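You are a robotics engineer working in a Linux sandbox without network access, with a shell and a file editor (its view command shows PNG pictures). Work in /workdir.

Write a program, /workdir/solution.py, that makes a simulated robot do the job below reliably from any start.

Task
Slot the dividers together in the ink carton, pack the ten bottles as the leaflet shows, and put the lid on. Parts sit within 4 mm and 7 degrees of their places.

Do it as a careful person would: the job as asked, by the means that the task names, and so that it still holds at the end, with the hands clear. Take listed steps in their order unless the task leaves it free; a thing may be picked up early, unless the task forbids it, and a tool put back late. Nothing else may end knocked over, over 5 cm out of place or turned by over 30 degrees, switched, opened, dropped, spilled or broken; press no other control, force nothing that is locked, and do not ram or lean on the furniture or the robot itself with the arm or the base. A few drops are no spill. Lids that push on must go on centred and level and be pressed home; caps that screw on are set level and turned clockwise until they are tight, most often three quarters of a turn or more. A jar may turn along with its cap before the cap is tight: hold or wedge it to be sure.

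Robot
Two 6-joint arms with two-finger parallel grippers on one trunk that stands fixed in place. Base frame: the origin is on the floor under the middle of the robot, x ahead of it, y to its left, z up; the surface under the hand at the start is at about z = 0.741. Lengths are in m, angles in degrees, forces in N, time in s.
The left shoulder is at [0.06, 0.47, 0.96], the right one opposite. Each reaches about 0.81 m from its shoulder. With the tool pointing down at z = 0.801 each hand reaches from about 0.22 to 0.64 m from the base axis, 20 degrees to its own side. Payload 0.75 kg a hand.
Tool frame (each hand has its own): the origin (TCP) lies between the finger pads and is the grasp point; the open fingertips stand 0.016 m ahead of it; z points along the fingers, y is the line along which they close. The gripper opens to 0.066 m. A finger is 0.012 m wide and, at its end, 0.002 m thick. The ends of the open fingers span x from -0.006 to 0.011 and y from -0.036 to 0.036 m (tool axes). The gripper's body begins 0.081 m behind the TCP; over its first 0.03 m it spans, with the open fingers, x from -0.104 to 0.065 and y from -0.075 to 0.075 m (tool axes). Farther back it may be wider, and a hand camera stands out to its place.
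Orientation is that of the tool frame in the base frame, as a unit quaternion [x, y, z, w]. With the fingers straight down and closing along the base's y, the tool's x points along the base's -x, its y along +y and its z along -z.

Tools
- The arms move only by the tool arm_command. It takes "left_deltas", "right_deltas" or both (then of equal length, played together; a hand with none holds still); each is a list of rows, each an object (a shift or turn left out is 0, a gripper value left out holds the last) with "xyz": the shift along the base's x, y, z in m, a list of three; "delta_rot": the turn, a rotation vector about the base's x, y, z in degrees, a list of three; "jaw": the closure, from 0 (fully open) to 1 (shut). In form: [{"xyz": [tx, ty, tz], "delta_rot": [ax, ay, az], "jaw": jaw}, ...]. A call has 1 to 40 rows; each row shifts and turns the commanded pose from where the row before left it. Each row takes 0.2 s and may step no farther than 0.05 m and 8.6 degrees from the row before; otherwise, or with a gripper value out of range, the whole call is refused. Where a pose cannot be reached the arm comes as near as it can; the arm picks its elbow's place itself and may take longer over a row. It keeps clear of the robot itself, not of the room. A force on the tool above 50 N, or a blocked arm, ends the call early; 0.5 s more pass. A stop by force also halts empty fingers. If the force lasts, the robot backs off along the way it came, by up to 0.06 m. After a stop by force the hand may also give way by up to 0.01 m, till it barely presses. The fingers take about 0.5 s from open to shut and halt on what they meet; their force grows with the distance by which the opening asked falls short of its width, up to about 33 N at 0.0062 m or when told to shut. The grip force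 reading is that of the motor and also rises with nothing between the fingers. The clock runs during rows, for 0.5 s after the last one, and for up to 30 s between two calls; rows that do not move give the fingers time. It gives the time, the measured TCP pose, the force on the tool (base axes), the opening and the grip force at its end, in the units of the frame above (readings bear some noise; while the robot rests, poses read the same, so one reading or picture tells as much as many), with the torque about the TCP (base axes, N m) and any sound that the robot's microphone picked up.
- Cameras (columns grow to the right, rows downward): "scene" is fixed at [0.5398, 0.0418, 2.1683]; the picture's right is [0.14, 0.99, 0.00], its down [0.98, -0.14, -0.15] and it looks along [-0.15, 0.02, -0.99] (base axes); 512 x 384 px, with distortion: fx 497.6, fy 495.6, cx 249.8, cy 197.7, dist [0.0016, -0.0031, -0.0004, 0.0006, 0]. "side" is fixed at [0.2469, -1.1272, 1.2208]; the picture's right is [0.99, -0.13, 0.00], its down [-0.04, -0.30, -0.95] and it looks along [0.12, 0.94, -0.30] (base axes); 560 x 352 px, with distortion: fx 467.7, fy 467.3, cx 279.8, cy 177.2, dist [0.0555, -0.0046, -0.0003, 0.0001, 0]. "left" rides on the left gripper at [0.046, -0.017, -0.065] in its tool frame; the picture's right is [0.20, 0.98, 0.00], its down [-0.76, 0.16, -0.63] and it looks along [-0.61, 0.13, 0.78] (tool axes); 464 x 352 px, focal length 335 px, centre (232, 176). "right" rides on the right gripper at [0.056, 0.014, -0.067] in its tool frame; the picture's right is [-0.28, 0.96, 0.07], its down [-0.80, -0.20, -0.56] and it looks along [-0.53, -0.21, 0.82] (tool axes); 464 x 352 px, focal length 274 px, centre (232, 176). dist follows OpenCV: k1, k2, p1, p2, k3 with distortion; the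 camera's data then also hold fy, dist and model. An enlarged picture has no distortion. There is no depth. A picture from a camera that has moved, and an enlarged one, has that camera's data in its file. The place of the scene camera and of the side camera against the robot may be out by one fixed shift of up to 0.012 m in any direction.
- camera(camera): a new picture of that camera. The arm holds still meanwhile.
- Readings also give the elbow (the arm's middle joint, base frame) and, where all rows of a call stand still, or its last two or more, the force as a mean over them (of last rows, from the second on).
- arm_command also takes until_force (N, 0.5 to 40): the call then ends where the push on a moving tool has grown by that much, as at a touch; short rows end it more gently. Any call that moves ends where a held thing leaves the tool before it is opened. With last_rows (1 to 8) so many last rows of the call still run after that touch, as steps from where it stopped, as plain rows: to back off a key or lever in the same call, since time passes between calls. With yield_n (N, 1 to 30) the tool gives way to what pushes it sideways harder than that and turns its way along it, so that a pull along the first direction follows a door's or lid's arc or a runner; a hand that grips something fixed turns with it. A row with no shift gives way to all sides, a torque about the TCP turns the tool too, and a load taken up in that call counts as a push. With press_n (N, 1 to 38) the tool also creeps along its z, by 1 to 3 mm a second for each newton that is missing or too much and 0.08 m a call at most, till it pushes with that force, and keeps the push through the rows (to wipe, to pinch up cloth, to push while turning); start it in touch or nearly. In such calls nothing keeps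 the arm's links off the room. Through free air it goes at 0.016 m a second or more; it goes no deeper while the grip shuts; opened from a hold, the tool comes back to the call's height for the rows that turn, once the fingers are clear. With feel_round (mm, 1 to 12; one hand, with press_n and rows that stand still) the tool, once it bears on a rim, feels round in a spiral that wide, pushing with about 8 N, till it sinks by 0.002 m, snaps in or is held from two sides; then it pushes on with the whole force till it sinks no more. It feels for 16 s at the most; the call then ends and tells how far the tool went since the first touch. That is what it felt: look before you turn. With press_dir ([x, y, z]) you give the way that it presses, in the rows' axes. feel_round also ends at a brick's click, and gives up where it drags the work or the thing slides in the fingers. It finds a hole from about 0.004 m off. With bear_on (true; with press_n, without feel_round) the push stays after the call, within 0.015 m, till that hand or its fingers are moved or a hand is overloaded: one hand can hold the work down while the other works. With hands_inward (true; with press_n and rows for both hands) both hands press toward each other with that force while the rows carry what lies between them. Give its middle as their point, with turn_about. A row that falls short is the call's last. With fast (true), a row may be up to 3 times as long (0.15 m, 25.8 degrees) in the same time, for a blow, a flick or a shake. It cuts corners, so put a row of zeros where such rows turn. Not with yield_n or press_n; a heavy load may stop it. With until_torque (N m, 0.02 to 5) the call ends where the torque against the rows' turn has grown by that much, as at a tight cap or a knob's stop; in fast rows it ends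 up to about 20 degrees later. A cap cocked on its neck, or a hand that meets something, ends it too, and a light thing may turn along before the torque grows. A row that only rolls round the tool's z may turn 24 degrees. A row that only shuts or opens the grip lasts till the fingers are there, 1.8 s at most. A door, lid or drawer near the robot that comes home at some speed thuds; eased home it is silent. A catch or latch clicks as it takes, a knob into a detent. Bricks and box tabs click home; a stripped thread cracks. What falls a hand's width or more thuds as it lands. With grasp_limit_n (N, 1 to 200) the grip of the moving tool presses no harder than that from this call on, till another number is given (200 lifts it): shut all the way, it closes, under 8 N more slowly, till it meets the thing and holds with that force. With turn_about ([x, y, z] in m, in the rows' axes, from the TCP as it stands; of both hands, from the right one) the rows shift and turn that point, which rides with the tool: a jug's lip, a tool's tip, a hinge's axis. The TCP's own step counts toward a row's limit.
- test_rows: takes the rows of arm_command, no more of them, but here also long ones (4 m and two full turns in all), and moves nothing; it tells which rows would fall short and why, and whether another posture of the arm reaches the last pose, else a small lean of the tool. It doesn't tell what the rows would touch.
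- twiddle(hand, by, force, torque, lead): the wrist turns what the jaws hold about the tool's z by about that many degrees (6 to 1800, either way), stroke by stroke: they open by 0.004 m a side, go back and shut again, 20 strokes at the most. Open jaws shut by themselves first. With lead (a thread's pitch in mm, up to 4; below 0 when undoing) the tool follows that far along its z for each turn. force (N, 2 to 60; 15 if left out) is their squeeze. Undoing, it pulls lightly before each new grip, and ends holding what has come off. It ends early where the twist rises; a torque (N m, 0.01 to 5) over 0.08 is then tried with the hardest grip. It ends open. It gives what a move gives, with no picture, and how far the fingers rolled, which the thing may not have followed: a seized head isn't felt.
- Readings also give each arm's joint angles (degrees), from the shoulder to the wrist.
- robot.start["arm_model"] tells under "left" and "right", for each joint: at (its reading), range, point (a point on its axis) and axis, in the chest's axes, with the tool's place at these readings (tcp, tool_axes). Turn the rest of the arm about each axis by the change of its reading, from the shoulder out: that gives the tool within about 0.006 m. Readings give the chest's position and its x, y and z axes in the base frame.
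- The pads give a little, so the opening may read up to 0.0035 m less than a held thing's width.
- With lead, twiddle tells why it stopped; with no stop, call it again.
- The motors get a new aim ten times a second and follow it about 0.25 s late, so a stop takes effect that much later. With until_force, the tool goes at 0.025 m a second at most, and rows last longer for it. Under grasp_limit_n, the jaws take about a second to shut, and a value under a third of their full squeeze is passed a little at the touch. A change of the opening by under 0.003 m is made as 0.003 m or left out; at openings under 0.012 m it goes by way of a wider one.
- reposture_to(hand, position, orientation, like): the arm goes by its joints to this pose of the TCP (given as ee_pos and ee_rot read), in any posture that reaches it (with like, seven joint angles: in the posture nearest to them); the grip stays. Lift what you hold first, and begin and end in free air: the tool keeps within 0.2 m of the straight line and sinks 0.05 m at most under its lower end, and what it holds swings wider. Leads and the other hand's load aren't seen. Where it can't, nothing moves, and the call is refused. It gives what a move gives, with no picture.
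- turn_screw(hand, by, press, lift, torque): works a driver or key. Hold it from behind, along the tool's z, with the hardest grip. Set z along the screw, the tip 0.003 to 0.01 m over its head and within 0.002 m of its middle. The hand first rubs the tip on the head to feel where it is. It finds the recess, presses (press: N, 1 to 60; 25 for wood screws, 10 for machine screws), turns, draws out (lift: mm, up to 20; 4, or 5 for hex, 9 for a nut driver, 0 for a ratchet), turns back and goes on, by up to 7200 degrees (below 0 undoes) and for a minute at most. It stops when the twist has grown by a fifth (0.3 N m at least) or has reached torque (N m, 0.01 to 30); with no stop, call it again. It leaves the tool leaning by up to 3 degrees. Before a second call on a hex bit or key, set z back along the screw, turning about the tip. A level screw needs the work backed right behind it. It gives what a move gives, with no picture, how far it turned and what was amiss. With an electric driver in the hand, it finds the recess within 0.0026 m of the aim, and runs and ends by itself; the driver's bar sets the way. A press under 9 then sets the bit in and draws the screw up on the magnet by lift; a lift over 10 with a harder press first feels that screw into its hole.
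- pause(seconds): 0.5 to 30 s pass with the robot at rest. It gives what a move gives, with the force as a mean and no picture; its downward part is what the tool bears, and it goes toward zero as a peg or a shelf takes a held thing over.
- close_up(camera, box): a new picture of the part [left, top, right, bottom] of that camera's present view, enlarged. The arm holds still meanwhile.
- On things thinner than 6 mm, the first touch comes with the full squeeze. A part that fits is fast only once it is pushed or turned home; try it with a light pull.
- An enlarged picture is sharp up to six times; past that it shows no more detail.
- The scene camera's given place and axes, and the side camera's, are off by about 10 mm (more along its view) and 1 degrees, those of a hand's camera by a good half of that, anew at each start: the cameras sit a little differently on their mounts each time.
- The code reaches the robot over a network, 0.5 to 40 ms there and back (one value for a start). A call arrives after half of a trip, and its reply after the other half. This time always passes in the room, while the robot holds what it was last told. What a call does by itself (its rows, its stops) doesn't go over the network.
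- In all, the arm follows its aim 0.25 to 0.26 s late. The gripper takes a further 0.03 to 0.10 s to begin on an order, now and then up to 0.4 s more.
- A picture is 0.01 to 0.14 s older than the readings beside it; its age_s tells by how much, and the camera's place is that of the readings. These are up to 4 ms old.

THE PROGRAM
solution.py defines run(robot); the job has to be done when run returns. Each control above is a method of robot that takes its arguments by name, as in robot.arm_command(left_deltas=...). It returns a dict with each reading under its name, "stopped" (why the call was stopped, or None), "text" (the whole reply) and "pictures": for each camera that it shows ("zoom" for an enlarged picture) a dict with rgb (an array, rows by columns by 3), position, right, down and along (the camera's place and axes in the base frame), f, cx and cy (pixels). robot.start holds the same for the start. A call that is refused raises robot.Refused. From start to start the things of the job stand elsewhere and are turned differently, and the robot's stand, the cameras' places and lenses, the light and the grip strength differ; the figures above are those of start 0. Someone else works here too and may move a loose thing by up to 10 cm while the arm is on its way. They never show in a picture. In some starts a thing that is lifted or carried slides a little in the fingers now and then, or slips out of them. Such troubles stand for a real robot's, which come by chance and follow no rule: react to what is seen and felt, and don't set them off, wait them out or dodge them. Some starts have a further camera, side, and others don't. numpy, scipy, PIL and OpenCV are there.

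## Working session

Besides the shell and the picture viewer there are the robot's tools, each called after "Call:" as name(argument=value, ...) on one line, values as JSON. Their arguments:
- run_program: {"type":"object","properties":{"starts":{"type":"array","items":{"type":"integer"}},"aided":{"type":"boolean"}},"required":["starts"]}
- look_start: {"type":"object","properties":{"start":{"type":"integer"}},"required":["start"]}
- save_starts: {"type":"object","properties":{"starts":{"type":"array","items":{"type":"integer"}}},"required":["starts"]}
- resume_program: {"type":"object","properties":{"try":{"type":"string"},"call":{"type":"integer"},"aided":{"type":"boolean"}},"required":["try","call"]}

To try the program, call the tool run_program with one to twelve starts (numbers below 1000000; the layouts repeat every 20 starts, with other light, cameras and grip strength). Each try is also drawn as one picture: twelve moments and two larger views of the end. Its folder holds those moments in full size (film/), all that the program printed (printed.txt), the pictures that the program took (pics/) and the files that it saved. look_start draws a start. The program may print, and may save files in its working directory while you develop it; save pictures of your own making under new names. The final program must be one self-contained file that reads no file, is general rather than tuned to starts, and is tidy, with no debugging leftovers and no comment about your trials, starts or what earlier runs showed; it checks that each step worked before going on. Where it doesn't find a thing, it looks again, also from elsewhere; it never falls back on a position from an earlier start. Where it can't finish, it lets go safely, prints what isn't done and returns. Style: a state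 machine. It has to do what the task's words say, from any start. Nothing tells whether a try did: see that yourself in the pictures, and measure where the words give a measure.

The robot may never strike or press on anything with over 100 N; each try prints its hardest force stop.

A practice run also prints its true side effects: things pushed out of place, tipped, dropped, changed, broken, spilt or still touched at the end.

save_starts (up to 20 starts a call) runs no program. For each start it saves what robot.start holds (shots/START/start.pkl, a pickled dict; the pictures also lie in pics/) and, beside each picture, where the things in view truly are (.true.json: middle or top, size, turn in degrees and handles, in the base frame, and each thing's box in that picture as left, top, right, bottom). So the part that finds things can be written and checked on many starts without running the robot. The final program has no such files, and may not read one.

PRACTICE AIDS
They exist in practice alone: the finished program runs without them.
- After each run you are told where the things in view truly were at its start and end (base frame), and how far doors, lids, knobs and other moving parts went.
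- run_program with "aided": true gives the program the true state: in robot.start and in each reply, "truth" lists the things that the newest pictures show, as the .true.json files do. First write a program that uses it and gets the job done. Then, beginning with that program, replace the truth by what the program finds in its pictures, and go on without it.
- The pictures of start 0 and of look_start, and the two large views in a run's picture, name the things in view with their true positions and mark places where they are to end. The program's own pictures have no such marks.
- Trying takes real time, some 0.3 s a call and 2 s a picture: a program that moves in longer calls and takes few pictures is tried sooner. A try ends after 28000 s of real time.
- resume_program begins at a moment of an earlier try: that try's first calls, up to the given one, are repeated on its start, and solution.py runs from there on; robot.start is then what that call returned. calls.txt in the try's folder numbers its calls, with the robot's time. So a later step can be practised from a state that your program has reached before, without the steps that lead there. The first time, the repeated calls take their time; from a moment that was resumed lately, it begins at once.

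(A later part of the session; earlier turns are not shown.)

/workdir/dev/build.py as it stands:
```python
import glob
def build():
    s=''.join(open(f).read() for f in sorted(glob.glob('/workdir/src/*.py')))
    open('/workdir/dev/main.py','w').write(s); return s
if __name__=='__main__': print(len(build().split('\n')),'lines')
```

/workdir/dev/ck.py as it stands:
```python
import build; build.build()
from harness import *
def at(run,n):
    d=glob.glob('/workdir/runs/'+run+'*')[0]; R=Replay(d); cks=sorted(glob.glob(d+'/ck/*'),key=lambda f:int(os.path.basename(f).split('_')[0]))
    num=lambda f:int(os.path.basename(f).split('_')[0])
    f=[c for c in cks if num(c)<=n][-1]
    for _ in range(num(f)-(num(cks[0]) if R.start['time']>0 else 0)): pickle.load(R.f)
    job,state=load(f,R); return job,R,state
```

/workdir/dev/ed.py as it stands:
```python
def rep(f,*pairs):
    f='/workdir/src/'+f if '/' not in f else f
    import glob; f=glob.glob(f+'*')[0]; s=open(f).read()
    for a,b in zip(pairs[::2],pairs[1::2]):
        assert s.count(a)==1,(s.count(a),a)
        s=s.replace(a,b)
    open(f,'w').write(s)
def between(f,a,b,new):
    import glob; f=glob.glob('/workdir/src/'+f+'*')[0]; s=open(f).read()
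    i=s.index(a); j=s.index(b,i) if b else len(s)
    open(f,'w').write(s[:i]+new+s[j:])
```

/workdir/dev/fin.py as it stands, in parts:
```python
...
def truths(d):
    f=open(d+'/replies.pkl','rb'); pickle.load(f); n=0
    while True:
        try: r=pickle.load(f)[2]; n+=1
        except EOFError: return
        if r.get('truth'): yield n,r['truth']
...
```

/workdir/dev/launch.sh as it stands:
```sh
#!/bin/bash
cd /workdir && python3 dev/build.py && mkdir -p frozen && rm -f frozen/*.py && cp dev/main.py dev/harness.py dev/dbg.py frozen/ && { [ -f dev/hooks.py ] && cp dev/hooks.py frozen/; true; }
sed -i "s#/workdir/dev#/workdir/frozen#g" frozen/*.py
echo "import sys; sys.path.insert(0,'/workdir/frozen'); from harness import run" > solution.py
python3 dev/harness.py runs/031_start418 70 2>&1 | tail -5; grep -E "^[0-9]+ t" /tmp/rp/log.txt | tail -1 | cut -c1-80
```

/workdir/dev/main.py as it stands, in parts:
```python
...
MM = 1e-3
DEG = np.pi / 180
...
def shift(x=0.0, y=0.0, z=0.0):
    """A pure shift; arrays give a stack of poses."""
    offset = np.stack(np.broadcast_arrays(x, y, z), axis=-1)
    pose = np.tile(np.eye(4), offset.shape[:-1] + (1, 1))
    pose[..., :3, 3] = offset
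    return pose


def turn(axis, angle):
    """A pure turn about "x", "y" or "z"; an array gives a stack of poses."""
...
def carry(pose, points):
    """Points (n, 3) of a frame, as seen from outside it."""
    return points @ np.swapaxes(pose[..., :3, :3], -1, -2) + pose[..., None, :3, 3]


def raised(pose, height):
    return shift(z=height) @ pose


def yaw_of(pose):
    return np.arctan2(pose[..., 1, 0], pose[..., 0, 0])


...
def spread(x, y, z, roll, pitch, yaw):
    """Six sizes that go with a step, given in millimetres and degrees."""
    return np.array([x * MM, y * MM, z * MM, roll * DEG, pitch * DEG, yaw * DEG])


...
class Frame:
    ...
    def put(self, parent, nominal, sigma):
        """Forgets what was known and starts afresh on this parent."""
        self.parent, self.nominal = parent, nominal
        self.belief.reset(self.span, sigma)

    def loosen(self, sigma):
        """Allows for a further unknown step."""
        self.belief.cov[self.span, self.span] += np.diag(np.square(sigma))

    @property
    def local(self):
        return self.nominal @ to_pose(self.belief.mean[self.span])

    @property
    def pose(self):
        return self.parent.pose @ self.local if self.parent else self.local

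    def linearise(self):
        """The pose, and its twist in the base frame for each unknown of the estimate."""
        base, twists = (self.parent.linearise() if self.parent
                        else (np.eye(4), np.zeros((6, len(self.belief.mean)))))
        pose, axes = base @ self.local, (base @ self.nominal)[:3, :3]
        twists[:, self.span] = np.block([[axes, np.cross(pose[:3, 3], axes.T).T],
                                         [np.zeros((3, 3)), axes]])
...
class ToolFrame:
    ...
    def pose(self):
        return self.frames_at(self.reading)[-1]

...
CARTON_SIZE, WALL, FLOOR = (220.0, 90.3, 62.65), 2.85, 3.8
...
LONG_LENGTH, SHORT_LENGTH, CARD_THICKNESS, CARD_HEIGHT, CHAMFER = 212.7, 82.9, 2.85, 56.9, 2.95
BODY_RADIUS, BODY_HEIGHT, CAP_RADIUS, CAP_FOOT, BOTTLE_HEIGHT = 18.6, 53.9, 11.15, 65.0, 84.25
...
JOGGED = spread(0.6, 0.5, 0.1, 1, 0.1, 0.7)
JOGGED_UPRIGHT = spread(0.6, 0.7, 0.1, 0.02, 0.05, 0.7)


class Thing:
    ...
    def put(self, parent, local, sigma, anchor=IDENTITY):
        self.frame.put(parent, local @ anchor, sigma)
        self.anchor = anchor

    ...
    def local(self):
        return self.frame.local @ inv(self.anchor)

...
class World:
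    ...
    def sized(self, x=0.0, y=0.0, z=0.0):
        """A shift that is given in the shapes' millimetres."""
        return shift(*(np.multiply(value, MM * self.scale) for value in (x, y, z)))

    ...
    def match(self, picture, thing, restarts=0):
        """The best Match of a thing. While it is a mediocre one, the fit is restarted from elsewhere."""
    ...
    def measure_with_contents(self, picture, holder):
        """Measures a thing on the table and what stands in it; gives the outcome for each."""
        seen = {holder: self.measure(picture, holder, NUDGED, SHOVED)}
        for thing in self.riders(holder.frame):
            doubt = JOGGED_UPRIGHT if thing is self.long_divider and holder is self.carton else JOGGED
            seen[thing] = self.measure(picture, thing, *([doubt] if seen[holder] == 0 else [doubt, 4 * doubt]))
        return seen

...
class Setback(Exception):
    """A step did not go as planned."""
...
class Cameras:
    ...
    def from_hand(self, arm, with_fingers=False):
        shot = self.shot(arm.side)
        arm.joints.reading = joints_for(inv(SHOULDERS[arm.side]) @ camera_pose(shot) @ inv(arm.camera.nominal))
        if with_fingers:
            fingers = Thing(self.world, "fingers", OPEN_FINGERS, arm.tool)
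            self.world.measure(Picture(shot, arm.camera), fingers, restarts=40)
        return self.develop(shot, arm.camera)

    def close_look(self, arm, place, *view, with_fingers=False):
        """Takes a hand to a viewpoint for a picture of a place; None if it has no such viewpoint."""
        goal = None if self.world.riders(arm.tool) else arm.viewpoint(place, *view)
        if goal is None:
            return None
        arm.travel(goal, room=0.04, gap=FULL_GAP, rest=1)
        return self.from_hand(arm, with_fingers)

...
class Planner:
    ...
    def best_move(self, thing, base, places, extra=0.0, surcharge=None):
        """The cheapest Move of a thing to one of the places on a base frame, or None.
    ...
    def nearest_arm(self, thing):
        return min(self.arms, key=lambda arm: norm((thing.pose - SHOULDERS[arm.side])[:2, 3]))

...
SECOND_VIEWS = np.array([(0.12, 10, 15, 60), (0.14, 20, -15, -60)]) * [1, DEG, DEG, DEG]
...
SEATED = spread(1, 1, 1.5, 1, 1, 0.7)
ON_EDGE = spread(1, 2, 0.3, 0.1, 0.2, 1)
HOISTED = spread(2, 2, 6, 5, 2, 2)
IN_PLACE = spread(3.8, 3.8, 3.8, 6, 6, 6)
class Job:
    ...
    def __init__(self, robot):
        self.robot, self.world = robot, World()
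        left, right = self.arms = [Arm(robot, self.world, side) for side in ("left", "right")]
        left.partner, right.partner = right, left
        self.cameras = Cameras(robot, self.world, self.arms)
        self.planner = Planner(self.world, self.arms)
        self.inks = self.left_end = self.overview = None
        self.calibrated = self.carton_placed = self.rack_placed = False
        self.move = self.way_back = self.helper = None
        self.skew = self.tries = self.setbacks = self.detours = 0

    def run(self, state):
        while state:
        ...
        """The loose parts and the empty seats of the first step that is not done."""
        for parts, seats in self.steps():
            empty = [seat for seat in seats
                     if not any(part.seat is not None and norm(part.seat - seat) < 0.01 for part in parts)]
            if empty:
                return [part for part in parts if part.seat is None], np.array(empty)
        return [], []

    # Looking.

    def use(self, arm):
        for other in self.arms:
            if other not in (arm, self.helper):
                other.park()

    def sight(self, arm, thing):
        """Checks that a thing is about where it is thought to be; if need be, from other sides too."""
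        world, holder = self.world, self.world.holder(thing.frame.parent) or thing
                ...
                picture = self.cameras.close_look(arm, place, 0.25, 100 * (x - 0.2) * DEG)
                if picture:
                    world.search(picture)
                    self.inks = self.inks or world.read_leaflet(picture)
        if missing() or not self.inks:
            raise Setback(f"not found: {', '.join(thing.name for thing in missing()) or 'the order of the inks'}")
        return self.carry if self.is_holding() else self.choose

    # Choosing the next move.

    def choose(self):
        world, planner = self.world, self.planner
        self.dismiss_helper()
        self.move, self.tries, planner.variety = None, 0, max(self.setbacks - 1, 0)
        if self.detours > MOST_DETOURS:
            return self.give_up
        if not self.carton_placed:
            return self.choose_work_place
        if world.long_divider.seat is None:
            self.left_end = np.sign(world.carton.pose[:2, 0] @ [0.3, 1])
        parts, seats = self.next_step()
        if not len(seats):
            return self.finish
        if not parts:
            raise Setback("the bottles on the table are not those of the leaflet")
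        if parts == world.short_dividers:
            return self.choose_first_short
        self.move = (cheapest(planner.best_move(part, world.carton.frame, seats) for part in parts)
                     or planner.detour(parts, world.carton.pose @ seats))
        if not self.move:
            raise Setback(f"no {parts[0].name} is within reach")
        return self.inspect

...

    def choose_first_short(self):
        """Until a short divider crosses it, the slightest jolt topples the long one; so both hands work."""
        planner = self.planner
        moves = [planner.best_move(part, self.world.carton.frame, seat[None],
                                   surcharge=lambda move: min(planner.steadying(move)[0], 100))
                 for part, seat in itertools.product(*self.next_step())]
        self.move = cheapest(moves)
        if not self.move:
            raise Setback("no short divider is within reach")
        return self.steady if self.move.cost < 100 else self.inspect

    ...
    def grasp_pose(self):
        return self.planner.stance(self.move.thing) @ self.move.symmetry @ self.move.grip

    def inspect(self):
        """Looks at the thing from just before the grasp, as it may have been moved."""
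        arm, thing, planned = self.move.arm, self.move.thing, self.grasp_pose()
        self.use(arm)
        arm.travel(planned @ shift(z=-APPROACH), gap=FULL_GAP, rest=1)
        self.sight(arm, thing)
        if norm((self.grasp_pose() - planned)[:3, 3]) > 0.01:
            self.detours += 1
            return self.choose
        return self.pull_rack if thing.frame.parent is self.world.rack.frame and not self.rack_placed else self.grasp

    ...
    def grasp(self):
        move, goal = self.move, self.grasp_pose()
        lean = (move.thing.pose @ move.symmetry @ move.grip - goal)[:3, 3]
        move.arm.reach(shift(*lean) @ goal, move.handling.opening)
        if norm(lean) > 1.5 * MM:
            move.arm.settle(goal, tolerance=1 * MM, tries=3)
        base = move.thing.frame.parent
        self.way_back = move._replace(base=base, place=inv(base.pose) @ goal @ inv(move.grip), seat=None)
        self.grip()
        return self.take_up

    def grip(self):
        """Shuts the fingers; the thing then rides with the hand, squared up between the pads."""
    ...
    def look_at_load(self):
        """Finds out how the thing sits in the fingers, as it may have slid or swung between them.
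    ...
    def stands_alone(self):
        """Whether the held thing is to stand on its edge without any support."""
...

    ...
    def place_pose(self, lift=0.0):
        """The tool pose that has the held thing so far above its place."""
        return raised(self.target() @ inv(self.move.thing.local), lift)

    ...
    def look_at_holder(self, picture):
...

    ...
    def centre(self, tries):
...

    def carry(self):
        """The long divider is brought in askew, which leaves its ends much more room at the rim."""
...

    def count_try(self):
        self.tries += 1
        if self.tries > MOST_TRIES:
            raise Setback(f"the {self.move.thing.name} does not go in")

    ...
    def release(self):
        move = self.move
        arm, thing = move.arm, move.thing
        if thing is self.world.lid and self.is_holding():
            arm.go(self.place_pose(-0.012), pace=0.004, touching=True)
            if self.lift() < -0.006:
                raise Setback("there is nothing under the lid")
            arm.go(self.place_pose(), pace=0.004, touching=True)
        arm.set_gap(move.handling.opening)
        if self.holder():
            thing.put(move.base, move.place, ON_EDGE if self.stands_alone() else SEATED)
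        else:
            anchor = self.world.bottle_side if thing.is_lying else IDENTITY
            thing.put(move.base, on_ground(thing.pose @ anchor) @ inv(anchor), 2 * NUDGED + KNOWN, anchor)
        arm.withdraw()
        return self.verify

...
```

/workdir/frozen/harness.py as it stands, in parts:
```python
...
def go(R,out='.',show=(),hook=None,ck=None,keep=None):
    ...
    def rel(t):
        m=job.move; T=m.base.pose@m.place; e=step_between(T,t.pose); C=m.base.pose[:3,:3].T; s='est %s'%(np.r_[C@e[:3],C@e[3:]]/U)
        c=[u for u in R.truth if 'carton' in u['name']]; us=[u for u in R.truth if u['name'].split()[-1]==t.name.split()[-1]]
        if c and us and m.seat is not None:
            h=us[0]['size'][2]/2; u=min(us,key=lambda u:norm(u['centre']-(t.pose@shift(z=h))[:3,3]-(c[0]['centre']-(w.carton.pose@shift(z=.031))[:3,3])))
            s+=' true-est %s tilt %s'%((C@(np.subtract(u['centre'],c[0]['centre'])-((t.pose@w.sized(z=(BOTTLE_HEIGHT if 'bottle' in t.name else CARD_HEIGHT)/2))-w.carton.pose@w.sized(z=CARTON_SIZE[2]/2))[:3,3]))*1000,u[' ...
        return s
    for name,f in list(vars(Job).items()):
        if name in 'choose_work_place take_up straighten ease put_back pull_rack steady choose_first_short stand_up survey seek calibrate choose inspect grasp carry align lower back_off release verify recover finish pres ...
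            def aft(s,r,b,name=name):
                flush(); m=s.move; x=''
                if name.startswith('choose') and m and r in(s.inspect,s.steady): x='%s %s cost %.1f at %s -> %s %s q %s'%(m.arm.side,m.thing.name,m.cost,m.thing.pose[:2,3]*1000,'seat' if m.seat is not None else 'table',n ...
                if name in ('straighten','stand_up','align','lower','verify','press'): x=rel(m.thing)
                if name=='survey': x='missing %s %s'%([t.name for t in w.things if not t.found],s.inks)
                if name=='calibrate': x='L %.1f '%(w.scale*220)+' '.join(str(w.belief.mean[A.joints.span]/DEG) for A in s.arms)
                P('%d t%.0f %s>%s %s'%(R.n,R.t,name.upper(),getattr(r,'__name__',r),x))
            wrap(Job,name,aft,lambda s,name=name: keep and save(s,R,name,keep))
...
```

```bash
cd /workdir/dev; python3 bot.py 032; python3 - <<'E'
import re,glob,numpy as np
np.set_printoptions(precision=2,suppress=True,linewidth=200)
A=[]
for d in sorted(glob.glob('/workdir/runs/032*')):
    cur=None
    for l in open(d+'/log.txt'):
        if 'CHOOSE' in l and '>inspect' in l: cur='bottle' in l and 'seat' in l; row={}
        m=re.match(r'(\d+) t\d+ (ALIGN>lower|LOWER>release|VERIFY>choose) est \[(.*?)\](?: true-est \[(.*?)\])?',l)
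        if m and cur:
            row[m[2][0]]=np.r_[np.array(m[3].split(),float)[[0,1,3,4]],np.array(m[4].split(),float)[:2] if m[4] else [np.nan]*2]
            if m[2][0]=='V' and len(row)==3: A.append([row[k] for k in 'ALV']); 
            if m[2][0]=='V' and len(row)==3 and np.hypot(*row['V'][:2])>2.3: print(d[-3:],m[1],row['A'],row['L'],row['V'])
A=np.array(A); print(np.sqrt(np.nanmean(A**2,0))); print('V-L',np.sqrt(((A[:,2,:2]-A[:,1,:2])**2).mean(0)))
E
```

```text
402 0.1/1.6>1.6 0.9/1.3>1.3 0.8/0.9>0.9 1.2/0.4>0.4 0.4/1.9>1.0 0.7/1.3>1.3 1.0/1.7>0.4 1.2/1.4>1.4 1.0/1.0>0.4 0.8/3.5>2.4
403 0.8/0.9>0.2 0.9/1.6>1.4 0.5/1.8>0.7 0.3/2.4>0.3 1.0/0.6>0.5 1.0/1.0>0.5 1.1/1.2>1.9 0.5/1.1>1.0 1.6/2.1>3.2 0.4/0.8>0.8
404 0.9/1.0>1.8 1.4/1.9>1.9 0.9/0.7>2.2 1.7/1.8>2.8 0.4/0.5>0.9 0.7/0.5>0.5 0.4/1.5>0.7 0.6/0.3>0.3 0.5/0.4>0.4 0.4/0.2>1.5
405 1.4/0.5>1.8 1.4/2.3>1.7 0.1/1.7>1.6 0.5/3.2>1.4 1.1/1.3>1.1 1.4/0.4>0.2 0.1/0.9>1.7 0.7/0.7>0.5 1.1/1.7>1.7 0.6/3.0>1.8
406 0.4/1.1>2.1 1.5/2.3>3.2 0.9/1.1>2.0 1.1/0.8>1.7 0.8/1.9>2.4 0.9/2.7>2.3 0.9/1.3>1.7 1.0/2.6>2.1 0.8/0.9>0.9 1.3/2.8>1.6
407 0.6/1.6>2.3 0.4/1.4>1.2 0.9/1.6>3.4 0.4/2.7>2.3 0.5/0.9>0.6 0.5/2.1>1.6 1.9/2.1>0.7 0.6/1.3>0.9 0.4/1.5>1.0 1.5/2.3>1.9
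409 0.7/0.9>1.1 0.1/0.9>0.1 0.8/2.3>1.1 0.3/1.3>0.1 0.7/0.9>1.3 0.0/2.3>1.1 1.0/1.4>0.9 1.5/2.0>1.4 1.5/1.1>2.3 0.2/1.1>0.9
410 1.2/0.2>0.8 0.9/2.4>2.4 0.4/2.3>1.0 0.7/1.9>0.5 0.7/0.8>0.5 0.5/1.4>0.5 1.6/2.2>2.3 0.6/0.9>0.5 0.7/0.4>0.9 0.2/2.1>1.6
412 1.1/1.8>1.8 1.3/1.7>2.3 0.5/1.3>1.3 0.9/1.5>1.5 0.1/0.9>0.9 0.9/1.4>1.4 0.9/0.3>1.3 0.6/1.3>1.3 1.2/1.9>0.8 1.2/0.3>1.4
413 0.4/1.2>0.9 0.7/2.3>2.2 0.7/1.2>1.5 0.6/1.5>1.0 0.2/0.1>1.1 1.0/1.1>2.1 0.1/1.4>1.4 0.3/0.1>1.0 0.2/0.8>1.4 0.8/0.1>0.1
511 0.2/0.4>0.9 0.8/0.0>1.4 1.0/2.1>2.2 0.6/1.4>1.4 0.9/0.1>0.1 0.4/1.3>1.3 1.7/2.1>2.1 0.4/1.0>1.0 1.7/1.0>1.0 0.8/0.8>0.8
519 0.1/1.3>0.7 0.4/0.7>1.0 0.7/0.8>1.6 0.9/1.0>0.8 0.6/0.9>1.4 1.0/1.4>0.9 1.6/2.9>3.5 0.8/2.7>2.1 0.4/0.4>0.4 0.4/3.0>1.6
rms [1.01 1.1 ] pct [1.3 2.3 3.  3.5]
rms [0.96 1.11] pct [1.3 2.3 3.  3.5]
[[0.63 0.45 0.15 0.17 0.71 0.86]
 [0.79 0.76 0.21 0.26 0.62 0.9 ]
 [0.62 0.64 0.27 0.3  0.78 0.94]]
V-L [0.59 0.54]
```

```bash
cd /workdir/dev; cat > bot2.py <<'E'
from fin import *
from ck import *
import re
np.set_printoptions(precision=1,suppress=True,linewidth=200)
ALL=[]
for d in sorted(sum([glob.glob('/workdir/runs/'+a+'*') for a in sys.argv[1:]],[])):
    L=open(d+'/log.txt').read(); lid=int(re.findall(r'(?m)^(\d+) t\d+ CHOOSE>inspect \w+ lid.*seat',L)[0])
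    job,R,_=at(d.split('/')[-1],lid); w=job.world
    T=[T for n,T in truths(d) if n<=lid+8 and len(T)>=16][-1]
    A=[];B=[];N=[]
    for t in [w.carton]+w.dividers+w.bottles:
        c=[u for u in T if u['name'].split()[-1]==t.name.split()[-1] and ('divider' not in t.name or u['name']==t.name)]
        h={'carton':CARTON_SIZE[2],'divider':CARD_HEIGHT,'bottle':BOTTLE_HEIGHT}[t.name.split()[-1]]
        p=(t.pose@w.sized(z=h/2))[:3,3]; 
        if t is w.carton: off=c[0]['centre']-p
        u=min(c,key=lambda u:norm(u['centre']-p-off)); A.append(carry(inv(w.carton.pose),p[None])[0,:2]); B.append(u['centre'][:2]); N.append(t.seat[:2,3] if t.seat is not None else [0,0])
    A,B,N=[np.array(x)@[1000,1000j] for x in (A,B,N)]
    r=np.sum((A-A.mean())*np.conj(B-B.mean())); r/=abs(r); Bc=(B-B[0])*r
    s=np.real(np.sum((A-A.mean())*np.conj(Bc-Bc.mean())))/np.sum(abs(Bc-Bc.mean())**2)
    e=Bc-A; ty=[u for u in T if u['name']=='ink carton'][0]
    print(d[-3:],'yaw',round((-np.angle(r)/DEG-ty['yaw']+45)%90-45,2),'scale est/true %.4f'%s,'L est %.1f true %s'%(w.scale*220,max(ty['size'])),'mean err div',np.round(e[1:6].mean(),1),'bot',np.round(e[6:].mean(),1),'bot rms %.2f'%np.sqrt(np.mean(abs(e[6:]-e[6:].mean())**2)/2),'true off',np.sort(abs(Bc-N/s)[6:])[::-1][:4])
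    ALL+=[(N[k].real,N[k].imag,(A-N)[k].real,(A-N)[k].imag,(Bc-N/s)[k].real,(Bc-N/s)[k].imag) for k in range(6,16)]
X=np.array(ALL); np.set_printoptions(precision=2)
print('rms',np.sqrt((X[:,2:]**2).mean(0)),'slope',[np.polyfit(X[:,2+k],X[:,4+k],1) for k in (0,1)],'outward',(X[:,2:]*np.sign(X[:,[0,1,0,1]].round())).mean(0))
E
OMP_NUM_THREADS=1 python3 bot2.py 032
```

```text
402 yaw 0.3 scale est/true 1.0025 L est 223.1 true 0.224 mean err div (-0.6+0.8j) bot (-1.1+0.4j) bot rms 0.56 true off [2.8 1.9 1.7 1.7]
403 yaw 0.36 scale est/true 1.0022 L est 216.5 true 0.217 mean err div (-0.4+0j) bot (0.2+0j) bot rms 0.48 true off [2.2 1.3 1.3 0.9]
404 yaw 0.51 scale est/true 1.0017 L est 211.8 true 0.212 mean err div (-0.7+0.1j) bot (-0.2-0j) bot rms 0.36 true off [2.6 2.2 1.3 1.2]
405 yaw -0.72 scale est/true 1.0008 L est 219.6 true 0.22 mean err div 0.3j bot (-0.6+0.1j) bot rms 0.39 true off [2.7 1.9 1.8 1.7]
406 yaw -0.33 scale est/true 1.0027 L est 207.6 true 0.208 mean err div (-0.2-0.3j) bot (-0.5-0.1j) bot rms 0.39 true off [2.6 2.3 2.2 2.1]
407 yaw -0.57 scale est/true 0.9995 L est 217.1 true 0.218 mean err div (-0.2-0.3j) bot (1.2-0.6j) bot rms 0.45 true off [2.7 2.3 1.9 1.8]
409 yaw 0.03 scale est/true 1.0019 L est 212.7 true 0.213 mean err div (-0.6-0.3j) bot (-0.3-0.6j) bot rms 0.29 true off [2.3 2.2 2.2 1.5]
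410 yaw -0.38 scale est/true 1.0000 L est 214.7 true 0.215 mean err div (-0.3+0.4j) bot (-0.6+0.1j) bot rms 0.48 true off [2.0 2.0 1.9 1.9]
412 yaw 0.16 scale est/true 1.0025 L est 212.7 true 0.213 mean err div (0.4-0.6j) bot (-0.4-0.6j) bot rms 0.47 true off [2.3 1.4 1.3 1.3]
413 yaw -0.23 scale est/true 1.0066 L est 222.9 true 0.223 mean err div (-0.1+0j) bot (-0-0j) bot rms 0.51 true off [1.8 1.4 1.2 1.1]
511 yaw 0.42 scale est/true 0.9970 L est 208.7 true 0.209 mean err div (-0.6+0.4j) bot (-0.7+0.2j) bot rms 0.35 true off [2.0 1.8 1.5 1.5]
519 yaw -0.16 scale est/true 0.9924 L est 213.7 true 0.214 mean err div (0.3-0.8j) bot (0.8-1j) bot rms 0.57 true off [3.5 2.9 2.6 1.5]
rms [0.85 0.87 1.10 0.99] slope [array([ 0.87, -0.20]), array([ 0.96, -0.18])] outward [-0.03 -0.18 -0.06 -0.05]
```

```bash
cd /workdir/dev; cat ck.py; python3 - <<'E'
from ed import *
rep('40','''JOGGED_UPRIGHT = spread(0.6, 0.7, 0.1, 0.02, 0.05, 0.7)
''','''JOGGED_UPRIGHT = spread(0.6, 0.7, 0.1, 0.02, 0.05, 0.7)
OFF_CENTRE = 2.3 * MM
''','''    @property
    def scale(self):
        return self.own_scale''','''    @property
    def is_centred(self):
        return self.seat is not None and norm((self.local - self.seat)[:2, 3]) < OFF_CENTRE

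    @property
    def scale(self):
        return self.own_scale''',
'''            doubt = JOGGED_UPRIGHT if thing is self.long_divider and holder is self.carton else JOGGED
''','''            is_upright = holder is self.carton and thing in self.bottles + [self.long_divider]
            doubt = JOGGED_UPRIGHT if is_upright else JOGGED
''')
rep('70','''HOISTED =''','''IN_CELL = spread(2, 2, 0.3, 0.1, 0.1, 0.1)
HOISTED =''','''        self.skew = self.tries = self.setbacks = self.detours = 0
''','''        self.skew = self.tries = self.setbacks = self.detours = 0
        self.corrected = []
''','''    # Looking.
''','''    def strays(self):
        """The packed bottles that stand well off the middle of their cells; each gets three corrections."""
        return [bottle for bottle in self.world.bottles
                if bottle.seat is not None and not bottle.is_centred and self.corrected.count(bottle) < 3]

    # Looking.
''','''        if not parts:
            raise Setback("the bottles''','''        if self.strays():
            return self.choose_stray
        if not parts:
            raise Setback("the bottles''','''    def choose_first_short(self):''','''    def choose_stray(self):
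        bottle = self.strays()[0]
        self.corrected.append(bottle)
        move = self.planner.best_move(bottle, self.world.carton.frame, bottle.seat[None])
        if not move:
            return self.choose
        self.move = move._replace(symmetry=turn("z", yaw_of(move.place) - yaw_of(bottle.local)))
        return self.inspect

    def choose_first_short(self):''','''        if norm((self.grasp_pose() - planned)[:3, 3]) > 0.01:
''','''        if thing.is_centred:
            return self.choose
        if norm((self.grasp_pose() - planned)[:3, 3]) > 0.01:
''','''        self.grip()
        return self.take_up
''','''        self.grip()
        return self.take_up if move.thing.seat is None else self.recentre
''','''    def count_try(self):''','''    def recentre(self):
        """Lifts a packed bottle just off the carton's floor and brings it to the middle of its cell."""
        arm = self.move.arm
        arm.go(raised(arm.intent, 0.016), pace=0.006, touching=True)
        arm.go(self.place_pose(0.006), pace=0.004, touching=True, rest=1)
        self.look_at_holder(self.look_at_load())
        self.centre(3)
        return self.lower

    def count_try(self):''','''            thing.put(move.base, move.place, ON_EDGE if self.stands_alone() else SEATED)
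''','''            doubt = IN_CELL if thing in self.world.bottles else ON_EDGE if self.stands_alone() else SEATED
            thing.put(move.base, move.place, doubt)
''')
rep('/workdir/dev/harness.py',"'choose_work_place take_up","'choose_stray recentre choose_work_place take_up")
E
python3 build.py; cat > t_cell.py <<'E'
from ck import *
import re
E=[]
for d in sorted(glob.glob('/workdir/runs/'+sys.argv[1]+'*'))[int(sys.argv[2])::2]:
    L=open(d+'/log.txt').read(); lid=int(re.findall(r'(?m)^(\d+) t\d+ CHOOSE>inspect \w+ lid.*seat',L)[0]); n=d.split('/')[-1]
    late=at(n,lid)[0].world; out=[]
    for c in [int(x) for x in re.findall(r'(?m)^(\d+) t\d+ RELEASE>verify',L)]:
        job,R,_=at(n,c); m=job.move; w=job.world
        if m.thing not in w.bottles or m.seat is None: continue
        m.thing.put(m.base,m.place,IN_CELL); q=w.measure_with_contents(job.cameras.from_hand(m.arm),w.carton)[m.thing]
        e=(m.thing.local-m.seat)[:2,3]*1000; f=(late.bottles[w.bottles.index(m.thing)].local@shift(z=.06)-m.seat)[:2,3]*1000
        out.append('%.2f %s%s'%(q or 0,e,f)); E.append(np.r_[e,f])
    print(n[-3:],' '.join(out).replace('[ ','[').replace('  ',' '))
E=np.array(E); print(np.sqrt((E**2).mean(0)).tolist(),np.sqrt(((E[:,:2]-E[:,2:])**2).mean(0)).tolist())
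E
export OMP_NUM_THREADS=1; python3 t_cell.py 032 0 > /tmp/a & python3 t_cell.py 032 1; wait; cat /tmp/a
```

```text
import build; build.build()
from harness import *
def at(run,n):
    d=glob.glob('/workdir/runs/'+run+'*')[0]; R=Replay(d); cks=sorted(glob.glob(d+'/ck/*'),key=lambda f:int(os.path.basename(f).split('_')[0]))
    num=lambda f:int(os.path.basename(f).split('_')[0])
    f=[c for c in cks if num(c)<=n][-1]
    for _ in range(num(f)-(num(cks[0]) if R.start['time']>0 else 0)): pickle.load(R.f)
    job,state=load(f,R); return job,R,state
2277 lines
403 0.82 [0.7 -0.5][1.0 -0.4] 0.88 [-1.1 0.1][-0.8 0.1] 0.79 [1.3 -0.1][0.0 -0.2] 0.83 [1.0 0.4][-0.3 0.5] 0.72 [0.3 0.3][-0.0 0.5] 0.71 [0.6 0.2][-1.0 0.1] 0.76 [1.9 0.9][0.5 0.6] 0.80 [1.2 -0.0][1.1 0.7] 0.78 [2.4 1.1][1.7 0.7] 0.82 [-0.3 -0.4][-0.1 -0.1]
405 0.85 [0.6 -1.6][0.2 -1.9] 0.89 [1.4 0.6][2.0 0.9] 0.83 [-1.3 0.5][-0.5 0.6] 0.88 [-1.6 1.0][-0.7 1.5] 0.80 [0.8 0.9][1.0 1.1] 0.75 [-0.1 -0.3][0.7 0.6] 0.84 [-1.1 0.4][-0.4 0.7] 0.86 [-0.4 -0.1][0.2 0.4] 0.90 [-1.7 -0.6][-1.0 -0.3] 0.91 [-1.4 -1.8][-0.8 -1.0]
407 0.90 [-0.6 -0.9][-1.2 -0.6] 0.77 [0.1 -0.0][0.1 0.4] 0.79 [0.6 -2.2][-0.5 -2.4] 0.78 [1.0 -1.5][0.5 -0.8] 0.82 [-0.1 0.2][0.1 0.5] 0.71 [1.0 -1.1][0.1 -0.7] 0.76 [1.2 1.0][0.4 1.7] 0.79 [0.2 -0.3][-0.7 -0.0] 0.85 [0.7 -1.1][0.4 -0.1] 0.78 [-0.1 1.6][-0.4 1.9]
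410 0.81 [-0.0 -0.9][-0.1 -0.7] 0.86 [-1.4 1.3][-1.3 1.4] 0.82 [-0.5 1.2][0.8 2.1] 0.87 [-0.8 1.0][0.0 1.5] 0.81 [0.3 -0.2][1.0 0.3] 0.71 [-0.3 0.6][0.4 1.5] 0.84 [-1.2 -1.3][-0.9 -0.8] 0.79 [-0.1 0.0][0.3 0.7] 0.91 [-0.5 0.4][-0.6 0.4] 0.88 [-1.1 -0.1][-0.7 0.6]
413 0.86 [-0.4 -0.5][-0.1 -0.3] 0.83 [-0.2 1.4][-1.0 1.6] 0.85 [-0.8 -1.1][-0.3 -1.1] 0.88 [-0.4 0.5][-0.3 0.7] 0.76 [-0.4 -0.1][-0.1 0.2] 0.84 [-0.8 -1.6][-0.6 -1.5] 0.83 [-0.8 -0.2][-0.3 0.3] 0.85 [-0.4 -0.0][0.5 0.2] 0.83 [-0.5 -0.3][-0.1 0.2] 0.86 [0.4 0.1][0.7 0.3]
519 0.88 [-0.1 -0.4][-1.1 -0.4] 0.86 [-0.4 -0.1][-1.3 0.2] 0.84 [-0.6 0.4][-1.8 0.9] 0.85 [-0.3 0.2][-1.1 0.4] 0.81 [-0.9 0.1][-1.0 0.3] 0.85 [1.2 0.3][-0.3 0.7] 0.86 [-2.2 1.8][-2.3 1.8] 0.88 [1.9 -1.5][1.3 -1.0] 0.88 [-0.2 0.1][-0.5 0.5] 0.86 [1.5 -1.7][1.0 -0.8]
[0.9655581583075452, 0.8974572626822687, 0.8421147788872821, 0.94382334176092] [0.705006325310686, 0.4478661188927237]
402 0.84 [-0.9 -1.1][-0.8 -1.0] 0.83 [0.1 1.4][-0.1 1.3] 0.81 [0.4 -0.7][1.7 -0.7] 0.85 [0.5 -0.0][1.5 0.0] 0.63 [-1.1 0.1][0.5 0.1] 0.75 [-0.5 -0.4][0.9 -0.7] 0.81 [-0.5 0.5][0.7 0.7] 0.85 [0.7 -1.4][1.8 -1.9] 0.81 [-0.2 -0.3][0.4 0.1] 0.84 [-1.9 1.3][-1.1 0.7]
404 0.89 [-0.6 -0.6][-1.2 -0.8] 0.89 [-1.3 0.8][-1.1 0.8] 0.89 [-0.6 -0.8][-1.1 -0.9] 0.89 [-1.7 -0.1][-2.6 -0.4] 0.83 [0.2 0.5][-0.3 0.3] 0.78 [-0.4 0.4][-1.3 0.0] 0.88 [0.5 -0.3][0.1 -0.5] 0.86 [0.1 0.8][-0.5 0.5] 0.90 [-0.1 -0.2][-0.3 -0.2] 0.91 [0.1 0.7][-0.3 0.3]
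406 0.88 [-0.1 0.5][0.1 0.4] 0.88 [-0.5 2.3][-0.2 2.2] 0.91 [-0.7 1.2][-0.5 0.9] 0.90 [-0.7 1.2][-0.7 0.7] 0.86 [-1.2 1.7][-0.8 1.4] 0.85 [-1.9 1.2][-1.8 0.8] 0.91 [-1.1 1.4][-1.0 1.0] 0.88 [-1.6 1.0][-1.3 0.6] 0.90 [-0.1 1.6][0.1 1.0] 0.84 [-1.8 -0.1][-1.4 -0.6]
409 0.85 [0.9 -0.5][0.8 -0.2] 0.89 [0.2 -0.3][-0.3 0.1] 0.87 [-0.2 -1.6][-0.7 -1.3] 0.91 [-0.1 -0.5][-0.6 -0.3] 0.84 [0.6 -1.1][0.2 -1.0] 0.84 [-0.7 -1.5][-0.8 -1.4] 0.88 [-0.8 -1.1][-1.4 -0.8] 0.86 [-1.6 0.1][-1.7 0.2] 0.91 [0.3 1.6][0.2 1.8] 0.88 [-0.1 -0.5][-0.2 -0.2]
412 0.87 [-1.0 0.7][-0.3 1.2] 0.86 [1.3 1.3][0.8 1.4] 0.86 [-0.6 -0.7][0.5 -0.8] 0.86 [0.9 1.0][1.2 1.0] 0.82 [-0.5 -0.4][0.1 -0.0] 0.76 [-0.1 -0.9][0.1 -1.0] 0.88 [0.6 0.4][1.0 0.8] 0.85 [0.0 -1.1][0.8 -0.9] 0.87 [1.1 -0.9][1.3 -0.5] 0.81 [0.0 0.1][0.6 0.5]
511 0.85 [-0.5 -0.1][0.1 0.1] 0.85 [-0.9 1.1][-0.4 1.3] 0.85 [-1.1 -1.4][-0.4 -1.3] 0.88 [-1.2 -0.7][-0.6 -0.6] 0.84 [0.2 -0.1][0.5 -0.0] 0.76 [-0.4 0.3][-0.2 0.1] 0.87 [1.1 1.0][1.7 1.0] 0.87 [-0.2 0.1][0.5 -0.2] 0.81 [1.1 -1.5][1.2 -1.6] 0.89 [-0.3 -0.9][-0.1 -0.9]
[0.8584192955150962, 0.9522635268222822, 0.9318472974967762, 0.8875466381486595] [0.5981087189614432, 0.27801808847865256]
```

```bash
cd /workdir/dev; python3 - <<'E'
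from ed import *
rep('70','''self.calibrated = self.carton_placed = self.rack_placed = False''','''self.calibrated = self.carton_placed = self.rack_placed = self.reviewed = False''',
'''        if parts == world.short_dividers:
            return self.choose_first_short
''','''        if parts == world.short_dividers:
            return self.choose_first_short
        if parts == [world.lid] and not self.reviewed:
            return self.review
''','''    # Choosing the next move.
''','''    def review(self):
        """Before the lid hides them, the packed parts are looked at once more, from two sides."""
        world, arm = self.world, self.planner.nearest_arm(self.world.lid)
        self.use(arm)
        for view in SECOND_VIEWS:
            picture = self.cameras.close_look(arm, raised(world.carton.pose, 0.08), *view)
            if picture:
                world.measure_with_contents(picture, world.carton)
        self.reviewed = True
        return self.choose

    # Choosing the next move.
''')
rep('/workdir/dev/harness.py',"'choose_stray ","'review choose_stray ")
E
cat > hooks.py <<'E'
import main
def hook(job,P): main.OFF_CENTRE=1.4e-3
E
cd ..; export OMP_NUM_THREADS=1; sed -i 's#runs/031_start418 70#runs/031_start418 45#' dev/launch.sh; dev/launch.sh
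```

```text
2290 lines
44 t128 INSPECT>grasp 
```

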